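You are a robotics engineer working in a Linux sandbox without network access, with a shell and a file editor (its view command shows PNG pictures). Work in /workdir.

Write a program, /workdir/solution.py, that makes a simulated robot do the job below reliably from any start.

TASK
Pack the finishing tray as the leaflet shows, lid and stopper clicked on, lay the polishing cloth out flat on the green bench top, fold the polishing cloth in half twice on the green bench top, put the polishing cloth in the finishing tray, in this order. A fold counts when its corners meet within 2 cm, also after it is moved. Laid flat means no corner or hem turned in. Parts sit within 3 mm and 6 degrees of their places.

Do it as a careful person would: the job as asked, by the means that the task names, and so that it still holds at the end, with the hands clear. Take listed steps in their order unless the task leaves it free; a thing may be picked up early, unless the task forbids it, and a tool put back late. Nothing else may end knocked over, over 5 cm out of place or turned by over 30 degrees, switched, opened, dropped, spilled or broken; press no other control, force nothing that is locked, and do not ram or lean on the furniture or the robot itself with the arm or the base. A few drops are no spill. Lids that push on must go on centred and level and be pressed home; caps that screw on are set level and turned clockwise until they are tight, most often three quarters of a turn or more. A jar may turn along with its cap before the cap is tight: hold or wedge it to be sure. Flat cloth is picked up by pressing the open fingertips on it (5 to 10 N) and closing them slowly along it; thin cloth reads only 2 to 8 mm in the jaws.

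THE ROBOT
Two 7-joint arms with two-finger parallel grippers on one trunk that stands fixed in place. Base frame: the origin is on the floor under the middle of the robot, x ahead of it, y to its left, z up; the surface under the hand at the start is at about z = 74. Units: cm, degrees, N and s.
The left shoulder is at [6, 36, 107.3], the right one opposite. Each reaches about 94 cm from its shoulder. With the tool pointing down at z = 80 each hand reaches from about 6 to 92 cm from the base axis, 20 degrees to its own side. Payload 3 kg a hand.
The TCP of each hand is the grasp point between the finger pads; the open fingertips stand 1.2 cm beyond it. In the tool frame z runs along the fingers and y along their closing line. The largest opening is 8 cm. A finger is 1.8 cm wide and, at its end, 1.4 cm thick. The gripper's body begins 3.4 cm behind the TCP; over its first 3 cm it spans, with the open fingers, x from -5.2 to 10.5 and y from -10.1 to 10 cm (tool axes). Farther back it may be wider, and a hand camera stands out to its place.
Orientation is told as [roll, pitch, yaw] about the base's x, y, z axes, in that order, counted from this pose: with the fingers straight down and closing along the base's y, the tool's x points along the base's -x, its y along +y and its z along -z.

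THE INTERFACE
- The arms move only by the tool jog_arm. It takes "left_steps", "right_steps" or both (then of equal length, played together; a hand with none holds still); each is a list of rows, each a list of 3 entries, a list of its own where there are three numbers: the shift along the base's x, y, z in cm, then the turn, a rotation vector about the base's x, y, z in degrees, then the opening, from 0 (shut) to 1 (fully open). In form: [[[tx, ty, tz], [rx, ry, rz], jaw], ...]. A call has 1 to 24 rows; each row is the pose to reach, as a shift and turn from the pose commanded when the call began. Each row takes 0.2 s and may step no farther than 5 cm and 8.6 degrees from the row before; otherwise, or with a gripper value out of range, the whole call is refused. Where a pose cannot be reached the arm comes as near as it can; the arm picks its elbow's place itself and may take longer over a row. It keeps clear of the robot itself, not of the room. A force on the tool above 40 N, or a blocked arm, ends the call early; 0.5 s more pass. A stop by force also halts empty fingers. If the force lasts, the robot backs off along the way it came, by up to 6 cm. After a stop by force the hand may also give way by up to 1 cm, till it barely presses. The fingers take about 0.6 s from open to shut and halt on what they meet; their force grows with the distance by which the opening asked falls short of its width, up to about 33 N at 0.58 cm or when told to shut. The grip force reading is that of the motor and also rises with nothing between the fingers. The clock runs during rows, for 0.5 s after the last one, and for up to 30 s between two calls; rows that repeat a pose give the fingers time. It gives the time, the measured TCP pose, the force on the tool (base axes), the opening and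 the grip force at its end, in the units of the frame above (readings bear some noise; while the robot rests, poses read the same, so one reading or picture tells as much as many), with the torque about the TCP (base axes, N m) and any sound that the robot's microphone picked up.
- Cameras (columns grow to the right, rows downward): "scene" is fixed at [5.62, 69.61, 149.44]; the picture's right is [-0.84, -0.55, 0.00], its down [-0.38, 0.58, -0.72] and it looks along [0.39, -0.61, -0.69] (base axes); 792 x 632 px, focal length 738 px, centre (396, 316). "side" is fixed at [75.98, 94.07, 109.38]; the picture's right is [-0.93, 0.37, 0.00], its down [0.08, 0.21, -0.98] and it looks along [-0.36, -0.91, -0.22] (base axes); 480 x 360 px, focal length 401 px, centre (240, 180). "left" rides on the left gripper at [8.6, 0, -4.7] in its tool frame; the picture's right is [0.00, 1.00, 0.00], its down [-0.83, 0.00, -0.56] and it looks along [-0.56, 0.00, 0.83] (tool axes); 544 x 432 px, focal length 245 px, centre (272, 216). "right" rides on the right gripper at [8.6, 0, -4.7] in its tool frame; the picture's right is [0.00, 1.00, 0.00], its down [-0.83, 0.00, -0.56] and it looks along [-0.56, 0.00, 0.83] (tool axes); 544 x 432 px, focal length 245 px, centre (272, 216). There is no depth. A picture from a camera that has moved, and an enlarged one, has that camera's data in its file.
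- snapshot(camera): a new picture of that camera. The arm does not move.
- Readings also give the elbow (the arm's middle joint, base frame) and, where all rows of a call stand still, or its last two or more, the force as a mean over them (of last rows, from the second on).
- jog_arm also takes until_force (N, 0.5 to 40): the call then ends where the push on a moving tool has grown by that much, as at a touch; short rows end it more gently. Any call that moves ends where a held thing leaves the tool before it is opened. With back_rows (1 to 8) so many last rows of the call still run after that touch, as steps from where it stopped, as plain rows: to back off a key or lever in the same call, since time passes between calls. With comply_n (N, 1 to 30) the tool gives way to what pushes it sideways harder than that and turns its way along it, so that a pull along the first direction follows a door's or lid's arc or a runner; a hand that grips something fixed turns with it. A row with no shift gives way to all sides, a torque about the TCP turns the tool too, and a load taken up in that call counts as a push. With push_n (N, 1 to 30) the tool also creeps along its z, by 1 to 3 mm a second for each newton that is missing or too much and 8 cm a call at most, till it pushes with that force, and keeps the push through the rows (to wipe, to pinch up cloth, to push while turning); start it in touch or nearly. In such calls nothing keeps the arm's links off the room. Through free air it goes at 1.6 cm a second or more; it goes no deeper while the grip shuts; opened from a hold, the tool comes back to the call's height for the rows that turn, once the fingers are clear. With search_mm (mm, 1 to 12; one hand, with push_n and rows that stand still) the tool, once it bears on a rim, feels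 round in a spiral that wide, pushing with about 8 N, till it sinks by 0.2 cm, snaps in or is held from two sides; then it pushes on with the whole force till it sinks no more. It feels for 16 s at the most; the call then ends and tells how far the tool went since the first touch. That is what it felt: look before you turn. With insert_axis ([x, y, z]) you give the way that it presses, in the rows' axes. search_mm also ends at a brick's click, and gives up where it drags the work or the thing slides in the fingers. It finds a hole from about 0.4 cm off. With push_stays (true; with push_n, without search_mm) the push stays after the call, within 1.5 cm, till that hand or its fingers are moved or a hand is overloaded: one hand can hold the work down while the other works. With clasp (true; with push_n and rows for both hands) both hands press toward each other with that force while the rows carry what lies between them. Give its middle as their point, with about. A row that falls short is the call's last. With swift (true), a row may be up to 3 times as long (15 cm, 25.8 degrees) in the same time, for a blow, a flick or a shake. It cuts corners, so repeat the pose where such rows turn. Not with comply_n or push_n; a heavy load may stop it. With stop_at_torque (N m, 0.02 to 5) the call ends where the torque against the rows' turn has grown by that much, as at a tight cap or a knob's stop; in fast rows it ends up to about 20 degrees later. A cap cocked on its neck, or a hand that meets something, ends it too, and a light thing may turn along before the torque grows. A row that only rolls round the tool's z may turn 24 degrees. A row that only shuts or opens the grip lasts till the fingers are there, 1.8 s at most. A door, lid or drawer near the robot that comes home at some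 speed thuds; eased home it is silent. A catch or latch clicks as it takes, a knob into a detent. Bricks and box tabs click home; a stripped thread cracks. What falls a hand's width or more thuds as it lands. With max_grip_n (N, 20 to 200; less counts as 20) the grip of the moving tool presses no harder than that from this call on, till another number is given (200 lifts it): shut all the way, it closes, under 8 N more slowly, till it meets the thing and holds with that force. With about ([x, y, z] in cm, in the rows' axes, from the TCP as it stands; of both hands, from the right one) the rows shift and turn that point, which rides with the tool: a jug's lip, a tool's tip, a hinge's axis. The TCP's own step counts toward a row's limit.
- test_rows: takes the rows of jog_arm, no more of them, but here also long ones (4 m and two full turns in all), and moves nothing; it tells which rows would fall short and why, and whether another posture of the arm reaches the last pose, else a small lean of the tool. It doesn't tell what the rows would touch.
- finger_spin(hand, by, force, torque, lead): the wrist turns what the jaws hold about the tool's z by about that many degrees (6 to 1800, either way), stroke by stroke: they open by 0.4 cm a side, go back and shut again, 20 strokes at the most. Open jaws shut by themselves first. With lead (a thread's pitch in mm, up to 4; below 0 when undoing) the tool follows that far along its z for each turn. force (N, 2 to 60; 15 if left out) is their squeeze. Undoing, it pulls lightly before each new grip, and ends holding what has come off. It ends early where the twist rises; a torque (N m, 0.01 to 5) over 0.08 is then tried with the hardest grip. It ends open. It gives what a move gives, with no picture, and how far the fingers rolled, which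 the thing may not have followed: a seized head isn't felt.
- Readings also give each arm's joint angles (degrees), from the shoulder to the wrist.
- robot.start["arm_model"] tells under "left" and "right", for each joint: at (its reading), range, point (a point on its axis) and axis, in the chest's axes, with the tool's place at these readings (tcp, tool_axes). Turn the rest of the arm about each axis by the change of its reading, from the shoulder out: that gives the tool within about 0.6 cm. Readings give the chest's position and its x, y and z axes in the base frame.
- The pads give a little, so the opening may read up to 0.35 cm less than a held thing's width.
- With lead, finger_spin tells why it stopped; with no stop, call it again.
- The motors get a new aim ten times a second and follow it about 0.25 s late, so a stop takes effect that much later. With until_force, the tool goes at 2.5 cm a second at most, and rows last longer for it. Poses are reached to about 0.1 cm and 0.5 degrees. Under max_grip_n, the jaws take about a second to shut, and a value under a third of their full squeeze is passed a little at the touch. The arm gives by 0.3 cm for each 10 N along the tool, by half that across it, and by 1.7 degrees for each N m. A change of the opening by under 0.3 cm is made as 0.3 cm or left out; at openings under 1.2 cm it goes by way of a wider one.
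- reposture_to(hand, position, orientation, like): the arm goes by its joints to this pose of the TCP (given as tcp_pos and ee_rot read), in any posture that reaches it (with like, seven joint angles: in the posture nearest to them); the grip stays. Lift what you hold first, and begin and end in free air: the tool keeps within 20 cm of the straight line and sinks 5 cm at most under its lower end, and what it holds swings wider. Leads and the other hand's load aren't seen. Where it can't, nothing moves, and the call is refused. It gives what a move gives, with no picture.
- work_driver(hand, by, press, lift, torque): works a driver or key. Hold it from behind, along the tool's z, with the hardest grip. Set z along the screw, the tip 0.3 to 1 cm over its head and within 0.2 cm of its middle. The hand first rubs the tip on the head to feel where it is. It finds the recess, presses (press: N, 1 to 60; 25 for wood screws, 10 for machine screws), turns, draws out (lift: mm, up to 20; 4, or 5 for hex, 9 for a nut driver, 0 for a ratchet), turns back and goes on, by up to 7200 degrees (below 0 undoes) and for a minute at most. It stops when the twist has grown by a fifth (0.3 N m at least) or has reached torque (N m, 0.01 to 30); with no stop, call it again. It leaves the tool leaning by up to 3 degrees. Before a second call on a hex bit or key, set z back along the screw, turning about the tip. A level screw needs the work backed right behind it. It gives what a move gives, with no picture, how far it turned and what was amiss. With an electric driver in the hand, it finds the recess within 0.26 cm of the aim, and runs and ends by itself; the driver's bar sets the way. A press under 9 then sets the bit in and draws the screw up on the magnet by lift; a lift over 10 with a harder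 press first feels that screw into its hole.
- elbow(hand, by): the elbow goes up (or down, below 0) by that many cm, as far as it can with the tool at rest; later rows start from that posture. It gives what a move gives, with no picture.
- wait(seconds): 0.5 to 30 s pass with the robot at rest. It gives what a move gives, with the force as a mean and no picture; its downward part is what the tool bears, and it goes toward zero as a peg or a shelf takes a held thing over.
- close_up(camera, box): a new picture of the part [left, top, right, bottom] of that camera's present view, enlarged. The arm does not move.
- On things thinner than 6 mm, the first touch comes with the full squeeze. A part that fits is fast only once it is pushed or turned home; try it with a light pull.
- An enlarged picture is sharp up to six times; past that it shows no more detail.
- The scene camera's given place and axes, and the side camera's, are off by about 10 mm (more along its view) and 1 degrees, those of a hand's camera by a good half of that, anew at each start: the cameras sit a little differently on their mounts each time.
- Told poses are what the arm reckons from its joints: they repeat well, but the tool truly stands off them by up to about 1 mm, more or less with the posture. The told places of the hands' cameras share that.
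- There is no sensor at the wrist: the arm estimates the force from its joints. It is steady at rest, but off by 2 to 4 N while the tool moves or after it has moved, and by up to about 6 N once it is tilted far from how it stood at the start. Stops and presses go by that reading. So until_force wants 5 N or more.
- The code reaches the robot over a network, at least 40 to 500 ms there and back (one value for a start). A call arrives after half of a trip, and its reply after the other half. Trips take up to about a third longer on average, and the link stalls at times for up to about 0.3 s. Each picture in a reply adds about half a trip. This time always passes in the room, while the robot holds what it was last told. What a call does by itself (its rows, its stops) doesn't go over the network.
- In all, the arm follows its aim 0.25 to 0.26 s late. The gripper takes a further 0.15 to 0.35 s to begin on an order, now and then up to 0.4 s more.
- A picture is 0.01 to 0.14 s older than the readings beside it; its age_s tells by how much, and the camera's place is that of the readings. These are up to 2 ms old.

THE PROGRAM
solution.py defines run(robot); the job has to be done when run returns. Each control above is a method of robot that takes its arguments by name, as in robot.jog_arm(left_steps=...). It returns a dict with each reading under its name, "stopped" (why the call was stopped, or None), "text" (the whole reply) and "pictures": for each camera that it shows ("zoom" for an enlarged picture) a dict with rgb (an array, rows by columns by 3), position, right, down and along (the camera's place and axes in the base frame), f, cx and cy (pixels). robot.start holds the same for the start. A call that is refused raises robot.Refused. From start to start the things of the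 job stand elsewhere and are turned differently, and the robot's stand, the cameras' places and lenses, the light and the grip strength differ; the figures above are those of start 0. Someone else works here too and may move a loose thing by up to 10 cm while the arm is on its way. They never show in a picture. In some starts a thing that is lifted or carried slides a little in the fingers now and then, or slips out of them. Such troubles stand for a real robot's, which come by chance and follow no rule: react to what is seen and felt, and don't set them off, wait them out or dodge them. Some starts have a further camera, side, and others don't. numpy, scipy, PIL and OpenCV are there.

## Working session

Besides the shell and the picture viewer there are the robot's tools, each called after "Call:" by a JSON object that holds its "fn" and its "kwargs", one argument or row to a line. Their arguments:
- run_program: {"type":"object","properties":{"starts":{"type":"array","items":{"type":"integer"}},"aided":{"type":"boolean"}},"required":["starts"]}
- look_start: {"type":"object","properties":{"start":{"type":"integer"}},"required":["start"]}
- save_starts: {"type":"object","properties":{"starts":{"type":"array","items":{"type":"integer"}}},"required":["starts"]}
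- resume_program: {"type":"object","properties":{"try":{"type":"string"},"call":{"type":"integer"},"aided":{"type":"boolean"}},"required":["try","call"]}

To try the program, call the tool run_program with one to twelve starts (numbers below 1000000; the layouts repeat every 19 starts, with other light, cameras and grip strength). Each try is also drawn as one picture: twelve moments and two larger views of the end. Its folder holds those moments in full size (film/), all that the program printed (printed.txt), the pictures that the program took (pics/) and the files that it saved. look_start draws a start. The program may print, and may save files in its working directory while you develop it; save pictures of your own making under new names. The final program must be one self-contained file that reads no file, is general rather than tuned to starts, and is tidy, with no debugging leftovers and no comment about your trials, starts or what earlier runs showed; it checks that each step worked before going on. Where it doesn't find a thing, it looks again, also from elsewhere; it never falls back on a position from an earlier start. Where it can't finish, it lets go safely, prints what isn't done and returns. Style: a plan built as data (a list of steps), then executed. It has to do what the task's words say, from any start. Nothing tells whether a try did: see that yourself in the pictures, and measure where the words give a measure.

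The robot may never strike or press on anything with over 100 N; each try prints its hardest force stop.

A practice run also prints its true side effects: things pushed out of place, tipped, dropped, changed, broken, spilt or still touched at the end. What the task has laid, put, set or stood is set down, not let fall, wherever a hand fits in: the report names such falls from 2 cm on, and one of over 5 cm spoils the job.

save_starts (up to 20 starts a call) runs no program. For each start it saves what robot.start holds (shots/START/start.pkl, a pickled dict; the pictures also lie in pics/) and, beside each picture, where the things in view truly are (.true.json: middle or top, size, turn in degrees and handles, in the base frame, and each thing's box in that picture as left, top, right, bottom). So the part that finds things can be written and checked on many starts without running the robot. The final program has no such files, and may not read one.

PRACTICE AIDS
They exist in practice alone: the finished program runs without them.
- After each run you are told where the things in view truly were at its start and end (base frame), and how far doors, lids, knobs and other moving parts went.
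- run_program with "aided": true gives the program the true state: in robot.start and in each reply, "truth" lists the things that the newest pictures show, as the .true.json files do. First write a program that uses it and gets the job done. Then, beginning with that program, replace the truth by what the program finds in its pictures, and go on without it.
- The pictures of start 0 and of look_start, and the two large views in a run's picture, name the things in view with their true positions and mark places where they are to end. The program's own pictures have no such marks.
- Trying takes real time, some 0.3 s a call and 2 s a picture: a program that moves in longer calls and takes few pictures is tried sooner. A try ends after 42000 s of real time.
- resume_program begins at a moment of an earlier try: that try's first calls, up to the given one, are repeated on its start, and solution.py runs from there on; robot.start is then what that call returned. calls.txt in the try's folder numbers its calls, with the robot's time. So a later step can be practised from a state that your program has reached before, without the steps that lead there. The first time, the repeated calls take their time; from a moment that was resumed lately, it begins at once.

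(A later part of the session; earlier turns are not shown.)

View /workdir/v/a.png

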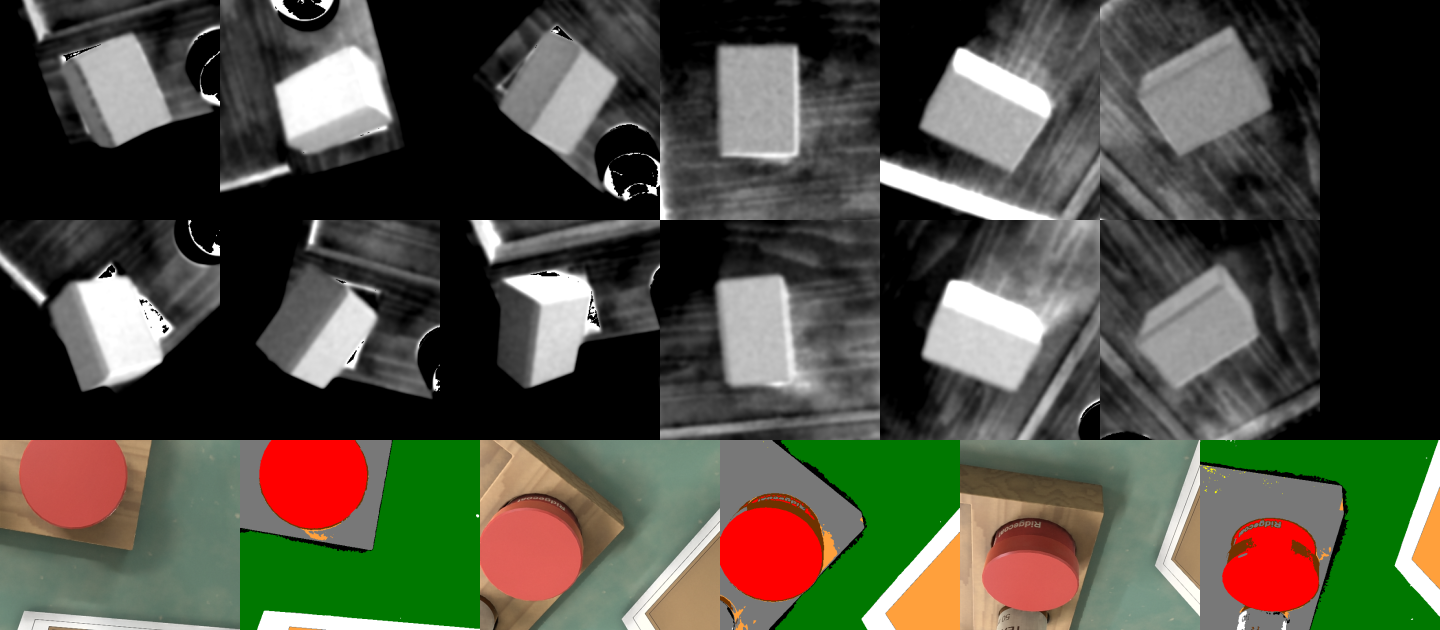

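```bash
cd /workdir && wc -l src/* && cat src/a_head.py src/b_rig.py
```

```text
    76 src/a_head.py
   220 src/b_rig.py
   101 src/c_see.py
   370 src/d_parts.py
   257 src/e_bench.py
   522 src/f_pack.py
   211 src/g_sheet.py
   430 src/h_cloth.py
   216 src/i_fold.py
    59 src/j_plan.py
  2462 total
"""Pack the finishing tray, then spread, fold and stow the polishing cloth.

Everything is found in the pictures of the two hand cameras. Lengths are in cm and angles in degrees, in the base frame.
"""

from dataclasses import dataclass, replace
from functools import partial
from itertools import combinations, product
from typing import Callable

import numpy as np
import cv2
from scipy import ndimage, optimize
from scipy.spatial import KDTree
from scipy.spatial.transform import Rotation

HANDS = ("left", "right")
SIDE = {"left": 1.0, "right": -1.0}
OTHER = {"left": "right", "right": "left"}
SHOULDER = {"left": np.array([6.0, 36.0, 107.3]), "right": np.array([6.0, -36.0, 107.3])}
BENCH_Z = 74.0
BENCH_TINT = np.array([0.82, 1.0, 0.87])
TIP = 1.2
FULL_OPEN = 8.0
TOOL_DOWN = np.diag([-1.0, 1.0, -1.0])
CAMERA_IN_TOOL = np.array([8.6, 0.0, -4.7])
CAMERA_AXES = np.array([[0.0, -0.827, -0.562], [1.0, 0.0, 0.0], [0.0, -0.562, 0.827]])
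AHEAD, LEFTWARD, UP = np.eye(3)


class Trouble(Exception):
    """A step could not be carried out."""


def unit(v):
    v = np.asarray(v, float)
    return v / max(np.linalg.norm(v), 1e-9)


def at(xy, z):
    return np.array([xy[0], xy[1], z], float)


def heading(deg):
    return np.array([np.cos(np.radians(deg)), np.sin(np.radians(deg))])


def bearing(v):
    return np.degrees(np.arctan2(v[1], v[0]))


def across(v):
    """The level vector turned a quarter turn to the left."""
    return np.stack([-v[..., 1], v[..., 0]], -1)


def wrap(deg, period=360.0):
    return (deg + period / 2) % period - period / 2


def turn(axis, deg):
    return Rotation.from_rotvec(unit(axis) * np.radians(deg)).as_matrix()


def angle_between(first, second):
    return np.degrees(Rotation.from_matrix(second @ first.T).magnitude())


def tool(yaw=0.0, pitch=0.0, roll=0.0):
    """Tool axes; a positive pitch swings the fingers toward the camera's side."""
    return Rotation.from_euler("xyz", [roll, pitch, yaw], degrees=True).as_matrix() @ TOOL_DOWN


def tip_height(axes):
    """How far the TCP stands above the fingers' lowest edge."""
    return TIP * abs(axes[2, 2]) + 0.9 * abs(axes[2, 0])


# ---------------------------------------------------------------- cameras

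class View:
    """A picture together with the place and axes of the camera that took it."""

    def __init__(self, picture, correction=None, gain=None):
        self.rgb = np.clip(picture["rgb"] * (1.0 if gain is None else gain), 0, 255).astype(np.uint8)
        self.f = float(picture["f"])
        self.centre = np.array([picture["cx"], picture["cy"]], float) - 0.5
        self.told_pos = np.array(picture["position"], float)
        told = np.column_stack([picture["right"], picture["down"], picture["along"]])
        self.told_axes = Rotation.from_matrix(told).as_matrix()
        self.correct(np.zeros(6) if correction is None else correction)

    def correct(self, correction):
        self.pos = self.told_pos + self.told_axes @ correction[:3]
        self.axes = self.told_axes @ Rotation.from_rotvec(np.radians(correction[3:6])).as_matrix()

    def project(self, points):
        local = (np.asarray(points, float) - self.pos) @ self.axes
        return self.centre + self.f * local[..., :2] / np.maximum(local[..., 2:], 1e-3)

    def rays(self, pixels):
        flat = (np.asarray(pixels, float) - self.centre) / self.f
        return np.concatenate([flat, np.ones(flat.shape[:-1] + (1,))], -1) @ self.axes.T

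    def on_plane(self, pixels, z):
        rays = self.rays(pixels)
        return self.pos + rays * ((z - self.pos[2]) / np.minimum(rays[..., 2:], -1e-3))

    def sample(self, image, points, border=0):
        px = np.clip(self.project(points), -1e4, 1e4).astype(np.float32)
        flat = px.reshape(-1, px.shape[-2], 2)
        out = cv2.remap(image, flat[..., 0], flat[..., 1], cv2.INTER_LINEAR,
                        borderMode=cv2.BORDER_CONSTANT, borderValue=border)
        return out.reshape(px.shape[:-1] + image.shape[2:])


class Grid:
    """A level raster over the bench: rows run along the base's x, columns along its y."""

    def __init__(self, low, high, cell):
        self.low, self.cell = np.array(low, float), cell
        self.shape = tuple(np.ceil((np.array(high) - self.low) / cell).astype(int) + 1)

    def points(self, z):
        return self.world(np.moveaxis(np.indices(self.shape), 0, -1), z)

    def world(self, cells, z=None):
        xy = self.low + self.cell * np.asarray(cells, float)
        return xy if z is None else np.concatenate([xy, np.full(xy.shape[:-1] + (1,), z)], -1)

    def cells(self, xy):
        return (np.asarray(xy, float)[..., :2] - self.low) / self.cell


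# ---------------------------------------------------------------- arms

NEAREST, FARTHEST = 22.3, 69.0
LONGEST_ROW = 4.9


def stretch(hand, position, axes):
    """How far the wrist would stand from the shoulder."""
    arm = position - 20.7 * axes[:, 2] - SHOULDER[hand]
    along = arm @ axes[:, 2]
    return np.hypot(np.linalg.norm(arm - along * axes[:, 2]) - 8.8, along)


def yaw_of(hand, axes):
    """The tool's yaw, counted the way round that this hand's last joint can take."""
    return wrap(bearing(axes[:, 1]) - 90 + 50 * SIDE[hand]) - 50 * SIDE[hand]


def twist(hand, position, axes):
    """The last joint's turn from the arm's plane; positive toward its nearer stop."""
    return SIDE[hand] * (yaw_of(hand, axes) - bearing(position - SHOULDER[hand]))


def between(hand, first, last, share):
    """Tool axes on the way from first to last, turning the way round that the last joint can take."""
    yaws = yaw_of(hand, first), yaw_of(hand, last)
    leans = turn(UP, -yaws[0]) @ first, turn(UP, -yaws[1]) @ last
    change = Rotation.from_matrix(leans[1] @ leans[0].T).as_rotvec()
    return turn(UP, yaws[0] + share * (yaws[1] - yaws[0])) @ Rotation.from_rotvec(share * change).as_matrix() @ leans[0]


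def reachable(hand, position, axes):
    """Whether the hand can take this pose and rise straight up from it."""
    nearest = min(stretch(hand, position + UP * rise, axes) for rise in (0, 6, 12, 18))
    return (nearest > NEAREST + 0.5 and stretch(hand, position, axes) < FARTHEST
            and -185 < twist(hand, position, axes) < 108)


def keep_off(hand, position, axes):
    """The position, moved away from the shoulder if the elbow could not fold that far."""
    while stretch(hand, position, axes) < NEAREST:
        position = position + 0.2 * unit(at(position - 20.7 * axes[:, 2] - SHOULDER[hand], 0))
    return position


class Rig:
    """The two arms and their cameras, driven by poses in the base frame."""

    def __init__(self, robot):
        self.robot = robot
        self.state = dict(robot.start)
        self.jaw = {h: min(1.0, self.width(h) / FULL_OPEN) for h in HANDS}
        pictures = robot.start["pictures"] or {h: robot.snapshot(camera=h)["pictures"][h] for h in HANDS}
        self.lens = {h: (pictures[h]["f"], np.array([pictures[h]["cx"], pictures[h]["cy"]])) for h in HANDS}
        self.correction = {}
        self.gain = {}
        self.heard = ""

    def call(self, name, **arguments):
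        reply = getattr(self.robot, name)(**arguments)
        if "left_tcp_pos" in reply:
            self.state = reply
        self.heard += str(reply.get("heard") or "")
        return reply

    def pos(self, hand):
        return np.array(self.state[hand + "_tcp_pos"], float)

    def axes(self, hand):
        roll, pitch, yaw = self.state[hand + "_ee_rot"]
        return tool(yaw, pitch, roll)

    def width(self, hand):
        return self.state[hand + "_grip_width"]

    def force(self, hand):
        return np.array(self.state[hand + "_wrist_force"], float)

    def rows(self, paths, step, swing):
        """Rows for {hand: [(position, axes, opening), ...]}; None keeps a part of the pose."""
        now = {h: (self.pos(h), self.axes(h), self.jaw[h]) for h in paths}
        origin = dict(now)
        rows = {h: [] for h in paths}
        for leg in zip(*paths.values()):
            goal = {h: tuple(old if new is None else new for old, new in zip(now[h], pose))
                    for h, pose in zip(paths, leg)}
            spin = {h: Rotation.from_matrix(goal[h][1] @ now[h][1].T).as_rotvec() for h in paths}
            count = max(max(np.linalg.norm(goal[h][0] - now[h][0]) / step,
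                            np.degrees(np.linalg.norm(spin[h])) / swing) for h in paths)
            count = max(1, int(np.ceil(count - 1e-6)))
            for h in paths:
                for share in np.arange(1, count + 1) / count:
                    axes = Rotation.from_rotvec(share * spin[h]).as_matrix() @ now[h][1]
                    before = (rows[h] or [origin[h]])[-1][0]
                    shift = keep_off(h, now[h][0] + share * (goal[h][0] - now[h][0]), axes) - before
                    rows[h].append((before + unit(shift) * min(np.linalg.norm(shift), LONGEST_ROW), axes,
                                    now[h][2] + share * (goal[h][2] - now[h][2])))
            now = goal
        return origin, rows

    def follow(self, paths, step=4.0, swing=8.0, **options):
        """Move the hands together through their waypoints; ends early where a call is stopped."""
        origin, rows = self.rows(paths, step, swing)
        total = len(next(iter(rows.values())))
        size = int(np.ceil(total / np.ceil(total / 24)))
        for first in range(0, total, size):
            steps = {}
            for h in paths:
                chunk = rows[h][first:first + size]
                steps[h + "_steps"] = [
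                    [(p - origin[h][0]).tolist(),
                     Rotation.from_matrix(axes @ origin[h][1].T).as_rotvec(degrees=True).tolist(),
                     float(np.clip(jaw, 0, 1))] for p, axes, jaw in chunk]
                origin[h] = chunk[-1]
                self.jaw[h] = chunk[-1][2]
            reply = self.call("jog_arm", **steps, **options)
            if reply["stopped"]:
                break
        return reply

    def move(self, hand, position=None, axes=None, jaw=None, **options):
        return self.follow({hand: [(position, axes, jaw)]}, **options)

    def repose(self, hand, position, axes):
        """Go by the joints to a pose in free air, with the elbow up; whether the arm could."""
        orientation = Rotation.from_matrix(axes @ TOOL_DOWN).as_euler("xyz", degrees=True)
        usual = [-SIDE[hand] * bearing(position - SHOULDER[hand]), 0, 0, 120, 0, 60, twist(hand, position, axes)]
        try:
            self.call("reposture_to", hand=hand, position=position.tolist(), orientation=orientation.tolist(),
                      like=[float(angle) for angle in usual])
        except self.robot.Refused:
            return False
        return True

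    def unwind(self):
        """With the hands high up, turn back a shoulder that has rolled over."""
        for h in HANDS:
            log("joints", h, self.state[h + "_joint angles"])
            if abs(self.state[h + "_joint angles"][2]) > 45:
                self.repose(h, self.pos(h), self.axes(h))
                log("UNWOUND", h, self.state[h + "_joint angles"])

    def raise_elbows(self):
        """Bring back an elbow that has swung in toward the other arm."""
        for h in HANDS:
            wrist = self.pos(h) - 20.7 * self.axes(h)[:, 2] - SHOULDER[h]
            if SIDE[h] * (self.state[h + "_elbow"] - SHOULDER[h])[:2] @ across(unit(wrist[:2])) < -6:
                self.call("elbow", hand=h, by=20)

    def look(self, camera):
        picture = self.call("snapshot", camera=camera)["pictures"][camera]
        return View(picture, self.correction.get(camera), self.gain.get(camera))

    def close_look(self, hand, point, radius):
        """An enlarged picture, from the hand's camera, of what lies round this point."""
        local = ((point - self.pos(hand)) @ self.axes(hand) - CAMERA_IN_TOOL) @ CAMERA_AXES
        focal, centre = self.lens[hand]
        half = min(focal * radius / local[2] / centre[1], 1.0) * centre
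        middle = np.clip(centre + focal * local[:2] / local[2], half, 2 * centre - half)
        box = [int(round(edge)) for edge in (*(middle - half), *(middle + half))]
        picture = self.call("close_up", camera=hand, box=box)["pictures"]["zoom"]
        return View(picture, self.correction.get(hand), self.gain.get(hand))
```

```bash
cd /workdir && cat src/c_see.py src/d_parts.py
```

```text
# ---------------------------------------------------------------- colours and calibration

def hsv(rgb, blur=0.8):
    """Hue in degrees, saturation and value from 0 to 1."""
    smooth = cv2.GaussianBlur(rgb.astype(np.float32) / 255, (0, 0), blur)
    return np.moveaxis(cv2.cvtColor(smooth, cv2.COLOR_RGB2HSV), -1, 0)


def is_bench(rgb):
    hue, sat, val = hsv(rgb, 2.0)
    return (hue > 75) & (hue < 190) & (sat > 0.1) & (val > 0.08)


def white_balance(views):
    """Channel gains that give the bench top its own green."""
    seen = np.median(np.concatenate([v.rgb[is_bench(v.rgb)] for v in views]), 0)
    return BENCH_TINT * seen[1] / seen


def colours(view):
    """Masks of the colours that the things of the job have."""
    hue, sat, val = hsv(view.rgb)
    green = (hue > 85) & (hue < 185) & (sat > 0.11) & (val > 0.05)
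    level = np.median(val[green]) if green.mean() > 0.05 else 0.6 * np.median(val)
    hue = wrap(hue)
    return {
        "green": green,
        "yellow": (hue > 39) & (hue < 66) & (sat > 0.4),
        "red": (hue > -20) & (hue < 11) & (sat > 0.42),
        "brown": (hue > 8) & (hue < 27) & (sat > 0.45) & (val < 1.5 * level),
        "tan": (hue > 22) & (hue < 41) & (sat > 0.33) & (sat < 0.72),
        "black": (sat < np.where(green, 0.2, 0.33)) & (val < np.where(green, 0.6, 0.85) * level),
        "white": ~green & (sat < 0.22) & (val > 0.95 * level),
    }


def bench_texture(view, grid):
    """The bench's speckle as seen from straight above, and where it is in view."""
    points = grid.points(BENCH_Z)
    seen = cv2.erode(is_bench(view.rgb).astype(np.uint8), np.ones((5, 5), np.uint8))
    seen = view.sample(seen, points) > 0
    grey = np.log(view.sample(view.rgb[..., :2].astype(np.float32).mean(-1), points) + 8)
    weight = seen.astype(np.float32)
    coarse = cv2.GaussianBlur(grey * weight, (0, 0), 8) / (cv2.GaussianBlur(weight, (0, 0), 8) + 1e-4)
    return cv2.GaussianBlur((grey - coarse) * weight, (0, 0), 1.2), seen


def peak(score):
    """The best place in a score image, to a fraction of a cell."""
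    r, c = np.unravel_index(np.argmax(score), score.shape)
    if not (0 < r < score.shape[0] - 1 and 0 < c < score.shape[1] - 1):
        return None
    lines = (score[r - 1:r + 2, c], score[r, c - 1:c + 2])
    return np.array([r, c]) + [0.5 * (a - z) / min(a - 2 * m + z, -1e-9) for a, m, z in lines]


def speckle_matches(views, grid, reach, half=24):
    """Pixel pairs (view, pixel, view, pixel) that show the same spot of the bench."""
    maps = [bench_texture(v, grid) for v in views]
    whole = [cv2.erode(seen.astype(np.uint8), np.ones((2 * half + 1,) * 2, np.uint8)) > 0 for _, seen in maps]
    wide = half + int(reach / grid.cell)
    matches = []
    for i in range(len(views)):
        for j in range(i):
            for r in range(wide, grid.shape[0] - wide, 28):
                for c in range(wide, grid.shape[1] - wide, 28):
                    if not (whole[i][r, c] and whole[j][r, c]):
                        continue
                    score = cv2.matchTemplate(maps[j][0][r - wide:r + wide + 1, c - wide:c + wide + 1],
                                              maps[i][0][r - half:r + half + 1, c - half:c + half + 1],
                                              cv2.TM_CCOEFF_NORMED)
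                    best = peak(score) if score.max() > 0.45 else None
                    if best is not None:
                        spots = grid.world([[r, c], np.array([r, c]) + best - (wide - half)], BENCH_Z)
                        matches.append((i, views[i].project(spots[0]), j, views[j].project(spots[1])))
    return matches


def fit_mount(views, centre):
    """The camera's offset on its mount that makes the views agree, the misfit and the match count."""
    grid = Grid(np.array(centre[:2]) - 20, np.array(centre[:2]) + 20, 0.1)
    correction = np.zeros(6)
    for reach, tolerance in ((3.5, 0.3), (1.0, 0.06), (0.5, 0.04)):
        matches = speckle_matches(views, grid, reach)
        if len(matches) < 20:
            return correction, np.inf, len(matches)
        first, a, second, b = (np.array(column) for column in zip(*matches))

        def misfit(trial):
            gaps = np.zeros((len(matches), 2))
            for k, view in enumerate(views):
                view.correct(trial)
                gaps[first == k] += view.on_plane(a[first == k], BENCH_Z)[:, :2]
                gaps[second == k] -= view.on_plane(b[second == k], BENCH_Z)[:, :2]
            return np.concatenate([gaps.ravel(), 0.05 * trial])

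        correction = optimize.least_squares(misfit, correction, loss="cauchy", f_scale=tolerance).x
        error = np.median(np.abs(misfit(correction)))
    return correction, error, len(matches)


# ---------------------------------------------------------------- the kit's parts

def ring(radius, z, centre=(0.0, 0.0)):
    angles = np.linspace(0, 2 * np.pi, 48, endpoint=False)
    return np.column_stack([centre[0] + radius * np.cos(angles), centre[1] + radius * np.sin(angles),
                            np.full(48, float(z))])


def frame(length, width, z, centre=(0.0, 0.0)):
    return np.array([[centre[0] + a * length / 2, centre[1] + b * width / 2, z]
                     for a, b in ((1, 1), (-1, 1), (-1, -1), (1, -1))], float)


def solid(*loops):
    return np.concatenate(loops)


def drum(radius, low, high):
    return solid(ring(radius, low), ring(radius, high))


@dataclass(frozen=True, eq=False)
class Part:
    """Heights count from the part's foot.

    grip is (width, height) of the place to hold it by when it stands, and holds are those for when it has fallen.
    tilts are those in which it can rest on a level top; from lean it falls back on to its foot.
    Each outline is a point set whose hull shows as an edge; each paint is one whose hull has these colours
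    (none for bare metal).
    A patch (colours, height, inner radius, outer radius, weight) is a ring that tells the part from afar.
    """
    name: str
    height: float
    radius: float
    grip: tuple
    outlines: tuple
    paints: tuple
    patches: tuple
    holds: tuple
    round: bool = True
    tilts: tuple = (0, 90)
    lean: float = 0

    @property
    def hull(self):
        return solid(*self.outlines, *(points for _, points in self.paints))


TIN = Part("wax tin", 4.0, 2.6, (5.2, 3.2), (ring(2.42, 4.0), drum(2.6, 0, 4.0)),
           ((("yellow",), ring(2.42, 4.0)), (("red",), drum(2.6, 0.9, 2.9)),
            ((), drum(2.6, 0, 0.9)), ((), drum(2.6, 2.9, 4.0))),
           (((("yellow",), 4.0, 0.0, 2.1, 1.0), (("yellow",), 4.0, 2.9, 3.6, -1.0)),
            ((("red",), 3.6, 0.0, 0.9, 1.3), (("red",), 3.6, 1.9, 2.8, -1.2))),
           holds=((5.2, 2.0),), tilts=(0, 90, 180), lean=35)
LID = Part("wax tin lid", 1.3, 2.9, (5.8, 1.45), (drum(2.9, 0, 1.2),),
           ((("red",), drum(2.9, 0, 1.2)),),
           (((("red",), 1.0, 0.0, 2.6, 1.0), (("red",), 1.0, 3.9, 4.6, -1.0)),),
           holds=((5.8, 0.6),), tilts=(0, 90, 180), lean=35)
BOTTLE = Part("teak oil bottle", 8.2, 1.85, (3.7, 5.15), (ring(0.65, 8.2), ring(1.0, 8.2), drum(1.85, 0, 5.4)),
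              ((("brown", "white"), solid(drum(1.85, 0, 5.4), ring(1.0, 6.8))), (("brown", "black"), drum(1.0, 6.8, 8.2))),
              (((("brown",), 6.0, 0.0, 1.2, 0.6), (("brown", "white"), 1.0, 0.0, 1.5, 0.2),
                (("brown", "black"), 7.9, 0.0, 0.8, 0.2), (("brown",), 6.0, 3.4, 4.2, -1.0)),
               ((("brown", "white"), 1.9, 0.0, 1.7, 0.45), (("brown",), 1.9, 0.0, 4.0, 1.0),
                (("brown", "white"), 1.9, 5.2, 6.0, -1.5))),
              holds=((2.0, 7.7), (3.7, 3.4)))
STOPPER = Part("bottle stopper", 2.4, 1.2, (2.4, 2.3), (drum(1.2, 1.2, 2.3),),
               ((("black",), drum(1.2, 1.2, 2.35)), (("cork",), solid(ring(0.48, 0), drum(0.62, 0.25, 1.2)))),
               (((("black",), 2.0, 0.0, 1.0, 1.0), (("black",), 2.0, 2.0, 2.8, -1.5)),
                ((("black", "cork"), 1.2, 0.0, 1.0, 0.25), (("black",), 1.2, 0.0, 1.3, 1.0),
                 (("black",), 1.2, 2.1, 2.7, -1.5)),
                ((("tan",), 2.0, 0.0, 0.4, 0.5), (("black",), 1.2, 0.6, 1.2, 1.0), (("black", "cork"), 1.2, 2.3, 2.9, -1.5))),
               holds=((2.4, 1.8),), tilts=(0, 60, 90, 180))
BLOCK_DEPTH = 4.0
BLOCK_BODY = solid(frame(BLOCK_DEPTH, 5.6, 0), frame(BLOCK_DEPTH, 5.6, 3.6))
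BLOCK = Part("cork rubbing block", 3.6, 3.4, (5.6, 3.2), (BLOCK_BODY,), ((("cork",), BLOCK_BODY),),
             (((("cork",), 3.4, 0.0, 1.9, 0.5), (("cork",), 0.2, 0.0, 1.9, 0.5), (("cork",), 1.8, 4.8, 5.6, -1.0)),),
             holds=((5.6, 1.8),), round=False, lean=25)
PARTS = (TIN, LID, BOTTLE, STOPPER, BLOCK)

TRAY_SIZE = (30.0, 23.0)
TRAY_HEIGHT = 2.8
BAY_SIDE = 21.4
BAY_FLOOR = 0.6
POCKET_FLOOR = 1.2
CLOTH_BAY = (-3.5, 0.0)
POCKETS = {TIN: (11.1, 7.6), BOTTLE: (11.1, -0.2), BLOCK: (11.1, -7.6)}
CAP_SEATS = {LID: (TIN, 3.15), STOPPER: (BOTTLE, 7.0)}
TRAY_OUTLINES = (frame(*TRAY_SIZE, TRAY_HEIGHT), frame(BAY_SIDE, BAY_SIDE, TRAY_HEIGHT, CLOTH_BAY),
                 ring(2.72, TRAY_HEIGHT, POCKETS[TIN]), ring(1.97, TRAY_HEIGHT, POCKETS[BOTTLE]),
                 frame(5.8, 4.2, TRAY_HEIGHT, POCKETS[BLOCK]))


@dataclass
class Place:
    """Where a thing is: the middle of its foot, its turn, its tilt toward that way, and its spin about its own axis."""
    foot: np.ndarray
    yaw: float = 0.0
    tilt: float = 0.0
    spin: float = 0.0
    score: float = 0.0

    @property
    def axes(self):
        return turn(UP, self.yaw) @ turn(LEFTWARD, self.tilt) @ turn(UP, self.spin)

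    def point(self, xy=(0.0, 0.0), z=0.0):
        return self.foot + self.axes @ at(xy, z)

    def local(self, xy):
        return (np.asarray(xy, float)[..., :2] - self.foot[:2]) @ self.axes[:2, :2]


def middle_of(part, place):
    return place.point(z=part.height / 2)


def top_of(part, place):
    return at(middle_of(part, place), place.foot[2] + (part.hull @ place.axes[2]).max())


def ground_of(part, place):
    return at(middle_of(part, place), place.foot[2] + (part.hull @ place.axes[2]).min())


def resting(part, ground, *attitude):
    """The place of the part when it rests with its middle over this point."""
    return Place(ground - ground_of(part, Place(np.zeros(3), *attitude)), *attitude)


def attitudes(part, tilts):
    """(yaw, tilt, spin) for the ways in which the part can lie at these tilts."""
    upright = [(0, 0)] if part.round else [(yaw, 0) for yaw in range(0, 180, 10)]
    fallen = list(product(range(0, 360, 15), (0,) if part.round else (0, 90)))
    return [(yaw, tilt, spin) for tilt in tilts for yaw, spin in (fallen if tilt % 180 else upright)]


def over_tray(tray, xy, margin=0.0):
    return np.all(np.abs(tray.local(xy)) < np.array(TRAY_SIZE) / 2 + margin, -1)


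def part_colours(view, tray):
    """The colour masks, with cork told from the tray's paler wood."""
    masks, (_, sat, val) = colours(view), hsv(view.rgb, 1.5)
    pixels = np.moveaxis(np.indices(sat.shape)[::-1], 0, -1)
    wood = masks["tan"] & np.any([over_tray(tray, view.on_plane(pixels, BENCH_Z + z), 0.3) for z in (0, TRAY_HEIGHT)], 0)
    if wood.any():
        wood &= (sat < min(np.median(sat[wood]), 0.44) + 0.05) | (val < 0.4 * np.median(val[wood]))
    return {**masks, "cork": masks["tan"] & ~wood}


class Edges:
    """Scores how well outlines fall on the edges of a picture."""

    def __init__(self, view, blur):
        self.view = view
        smooth = np.log(cv2.GaussianBlur(view.rgb.astype(np.float32), (0, 0), blur) + 20)
        self.slopes = [cv2.Sobel(smooth, cv2.CV_32F, *order, scale=blur / 8) for order in ((1, 0), (0, 1))]

    def trace(self, outlines, foot, axes, spacing=0.25):
        """Points along the outlines, and the picture's normals at them."""
        points, normals = [], []
        for outline in outlines:
            world = foot + outline @ axes.T
            hull = world[cv2.convexHull(self.view.project(world).astype(np.float32), returnPoints=False).ravel()]
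            hull = np.vstack([hull, hull[:1]])
            run = np.r_[0, np.cumsum(np.linalg.norm(np.diff(hull, axis=0), axis=1))]
            stops = np.arange(spacing / 2, run[-1], spacing)
            along = np.column_stack([np.interp(stops, run, hull[:, k]) for k in range(3)])
            pixels = self.view.project(along)
            tangent = np.roll(pixels, -1, 0) - np.roll(pixels, 1, 0)
            points.append(along)
            normals.append(tangent[:, ::-1] * [1, -1] / (np.linalg.norm(tangent, axis=1, keepdims=True) + 1e-9))
        return np.concatenate(points), np.concatenate(normals)

    def score(self, points, normals):
        gx, gy = (self.view.sample(slope, points) for slope in self.slopes)
        across = gx * normals[:, :1] + gy * normals[:, 1:]
        return np.sqrt(np.linalg.norm(across, axis=-1)).mean(-1)


def refine(view, outlines, guess, reach, spin=0.0):
    """The place near the guess, shifted and spun on the level, at which the outlines fall on edges."""
    middle = solid(*outlines).mean(0)
    outlines = [outline - middle for outline in outlines]
    pivot = guess.foot + guess.axes @ middle
    per_cm = view.f / max((pivot - view.pos) @ view.axes[:, 2], 1.0)
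    size = np.linalg.norm(solid(*outlines), axis=1).max()
    cell, turned = reach / 7, 0.0
    while True:
        edges = Edges(view, max(0.9, 0.6 * cell * per_cm))
        steps = np.stack(np.meshgrid(*[np.arange(-7, 8) * cell] * 2, 0.0), -1).reshape(-1, 3)
        notch = np.degrees(1.5 * cell / size)
        best = (-1.0,)
        for angle in np.arange(-np.ceil(spin / notch), np.ceil(spin / notch) + 1) * notch:
            points, normals = edges.trace(outlines, pivot, turn(UP, turned + angle) @ guess.axes)
            scores = edges.score(points + steps[:, None], normals)
            best = max(best, (scores.max(), angle, int(scores.argmax())))
        pivot, turned = pivot + steps[best[2]], turned + best[1]
        if cell < 0.02:
            return replace(guess, foot=pivot - turn(UP, turned) @ guess.axes @ middle, yaw=guess.yaw + turned, score=best[0])
        cell, spin = cell / 3.5, min(spin, 1.5 * notch)


class Paintwork:
    """Scores how well a part's paints fall on the colours of a picture."""

    def __init__(self, view, masks, part, near):
        self.view, self.part = view, part
        self.scale = min(1.0, 9 * np.linalg.norm(view.pos - near) / view.f)
        self.seen = [self.shrink(np.any([masks[n] for n in names], 0)) for names, _ in part.paints if names]
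        self.credited = list(self.seen)
        if part is STOPPER:
            self.credited[1] = np.maximum(self.seen[1], 0.75 * self.shrink(masks["tan"]))

    def shrink(self, mask):
        return cv2.resize(np.float32(mask), None, fx=self.scale, fy=self.scale, interpolation=cv2.INTER_AREA)

    def pattern(self, place):
        """A small picture of the part in this place, centred on its middle, with its paints numbered from 1."""
        view, paints = self.view, self.part.paints
        middle = view.project(middle_of(self.part, place))
        hulls = [(view.project(place.foot + points @ place.axes.T) - middle) * self.scale for _, points in paints]
        half = int(np.abs(solid(*hulls)).max()) + 7
        eye = (view.pos - place.foot) @ place.axes[:, 2]
        labels = np.zeros((2 * half + 1,) * 2, np.uint8)
        for k in np.argsort([-abs(points[:, 2].mean() - eye) for _, points in paints]):
            corners = cv2.convexHull(np.round(16 * (hulls[k] + half)).astype(np.int32))
            cv2.fillConvexPoly(labels, corners, int(k) + 1 if paints[k][0] else 0, shift=4)
        return labels

    def score(self, place, shifts):
        """The overlap, from 0 to 1, for each of these shifts of the part."""
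        labels = self.pattern(place)
        near = ndimage.binary_dilation(labels, iterations=6)
        common = stray = 0.0
        for k, (seen, credited) in enumerate(zip(self.seen, self.credited), 1):
            elsewhere = near & ((labels == 0) | (self.part is STOPPER) & (labels != k))
            common = common + cv2.filter2D(credited, -1, np.float32(labels == k), borderType=cv2.BORDER_CONSTANT)
            stray = stray + cv2.filter2D(seen, -1, np.float32(elsewhere), borderType=cv2.BORDER_CONSTANT)
        pixels = (self.view.project(middle_of(self.part, place) + shifts) + 0.5) * self.scale - 0.5
        return ndimage.map_coordinates(common / (np.count_nonzero(labels) + stray + 1), pixels.T[::-1], order=1)


def silhouette(view, points):
    """The mask of the picture that the hull of these points covers."""
    inside = np.zeros(view.rgb.shape[:2], np.uint8)
    cv2.fillConvexPoly(inside, cv2.convexHull(view.project(points).astype(np.int32)), 1)
    return inside > 0


def painted_share(view, part, place):
    """How much of the part's first paint shows its colours in the picture."""
    (names, points), masks = part.paints[0], colours(view)
    masks["cork"] = masks["tan"]
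    return np.any([masks[name] for name in names], 0)[silhouette(view, place.foot + points @ place.axes.T)].mean()


def edge_grain(view):
    """The direction of the edge at each pixel as a complex number, whatever its sign and contrast."""
    gx, gy = Edges(view, 1.3).slopes
    grain = ((gx + 1j * gy) ** 2).sum(-1)
    return grain / (np.abs(grain) + 1e-3)


def recognise(pictures, part, ground, ways, rises=(0.0,)):
    """The place near this point, in one of these attitudes and raised by one of these heights, that suits the pictures best."""
    near = ground
    for reach, cell in ((3.0, 0.2), (1.0, 0.08)):
        span, found = np.arange(-reach, reach + 0.01, cell), []
        shifts = np.stack(np.meshgrid(span, span, ground[2] - near[2] + np.array(rises)), -1).reshape(-1, 3)
        for attitude in ways:
            place = resting(part, near, *attitude)
            scores = np.mean([picture.score(place, shifts) for picture in pictures], 0)
            found.append(replace(place, foot=place.foot + shifts[scores.argmax()], score=scores.max()))
        found.sort(key=lambda place: -place.score)
        near, ways = ground_of(part, found[0]), [(place.yaw, place.tilt, place.spin) for place in found[:30]]
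    return found[0]


def right_way_up(views, place):
    """The lid's place, turned over if need be: its top looks even, and its hollow side has a dark ring."""
    middle, evidence = middle_of(LID, place), 0.0
    for view in views:
        facing = unit(view.pos - middle) @ place.axes[:, 2]
        inner, outer = (view.sample(view.rgb[..., 0], middle + ring(radius, 0.6 * np.sign(facing)) @ place.axes.T)
                        for radius in (1.0, 2.45))
        evidence += facing * (np.percentile(outer, 25) / max(np.median(inner), 1) - 0.83)
        log("facing", round(facing, 2), round(np.percentile(outer, 25) / max(np.median(inner), 1), 2))
    return place if evidence > 0 else Place(2 * middle - place.foot, place.yaw + 180, 180 - place.tilt, score=place.score)


def clear_of_fingers(view):
    """The part of a hand camera's picture that the fingers cannot cover."""
    rows = (np.arange(view.rgb.shape[0]) - view.centre[1]) / view.f
    return np.repeat((rows < 0.27)[:, None], view.rgb.shape[1], 1)


def likeness(patches, views, colourings, grid, ground):
    """For each cell, how much the views look as if a part with these patches were there (about 0 to 1)."""
    total, count = np.zeros(grid.shape), np.zeros(grid.shape)
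    for view, masks in zip(views, colourings):
        score, seen = np.zeros(grid.shape), np.ones(grid.shape, bool)
        for names, z, inner, outer, weight in patches:
            span = np.arange(-np.ceil(outer / grid.cell), np.ceil(outer / grid.cell) + 1) * grid.cell
            radius = np.hypot(*np.meshgrid(span, span))
            kernel = ((radius >= inner) & (radius <= outer)).astype(np.float32)
            points = ground + UP * z
            layer = view.sample(np.any([masks[n] for n in names], 0).astype(np.float32), points)
            score += weight * cv2.filter2D(layer, -1, kernel / kernel.sum())
            if weight > 0:
                visible = view.sample(clear_of_fingers(view).astype(np.float32), points)
                seen &= cv2.filter2D(visible, -1, kernel / kernel.sum()) > 0.95
        total += score * seen
        count += seen
    return total / np.maximum(count, 1)


def largest(mask):
    labels, count = ndimage.label(mask)
    return labels == 1 + np.argmax(np.bincount(labels.ravel())[1:]) if count else mask


def vote(views, grid, name, z):
    """The share of the views that see this colour at each cell."""
    points = grid.points(z)
    seen = [view.sample(clear_of_fingers(view).astype(np.float32), points) for view in views]
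    hits = [view.sample(colours(view)[name].astype(np.float32), points) for view in views]
    return sum(h * s for h, s in zip(hits, seen)) / np.maximum(sum(seen), 0.5)


def find_tray(views, grid):
    wood = vote(views, grid, "tan", BENCH_Z + TRAY_HEIGHT) > 0.4
    disc = np.ones((int(6 / grid.cell),) * 2, bool)
    wood = ndimage.binary_fill_holes(ndimage.binary_closing(wood, np.ones((3, 3))))
    labels, count = ndimage.label(ndimage.binary_opening(wood, disc))
    best = None
    for label in range(1, count + 1):
        centre, size, angle = cv2.minAreaRect(grid.world(np.argwhere(labels == label)).astype(np.float32))
        if np.abs(np.sort(size)[::-1] - TRAY_SIZE).max() > 4.5:
            continue
        yaw = wrap(angle + (90 if size[1] > size[0] else 0), 180)
        for view in views:
            for flip in (0, 180):
                place = refine(view, TRAY_OUTLINES, Place(at(centre, BENCH_Z), yaw + flip), 2.0, 3.0)
                best = place if best is None or place.score > best.score else best
    return best


def find_bench(views, grid):
    """The lowest and highest x and y of the green top."""
    green = ndimage.binary_opening(vote(views, grid, "green", BENCH_Z) > 0.3, np.ones((5, 5)))
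    cells = grid.world(np.argwhere(largest(green)))
    return np.percentile(cells, 0.1, 0), np.percentile(cells, 99.9, 0)


def find_leaflet(views, grid, bench):
    """The two ends of the line on which the leaflet's face stands on the bench."""
    xy = grid.points(BENCH_Z)[..., :2]
    on_bench = np.all((xy > bench[0] + 3) & (xy < bench[1] - 2), -1)
    paper = largest(ndimage.binary_opening((vote(views, grid, "white", BENCH_Z) > 0.5) & on_bench))
    columns = np.flatnonzero(paper.any(0))
    if len(columns) * grid.cell < 20:
        return None
    front = grid.world(np.column_stack([paper.argmax(0)[columns], columns]))
    line = optimize.least_squares(lambda p: np.polyval(p, front[:, 1]) - front[:, 0],
                                  [0.0, np.median(front[:, 0])], loss="cauchy", f_scale=0.3).x
    ys = front[np.abs(np.polyval(line, front[:, 1]) - front[:, 0]) < 1.0, 1]
    return np.array([[np.polyval(line, y), y] for y in (ys.min(), ys.max())])
```

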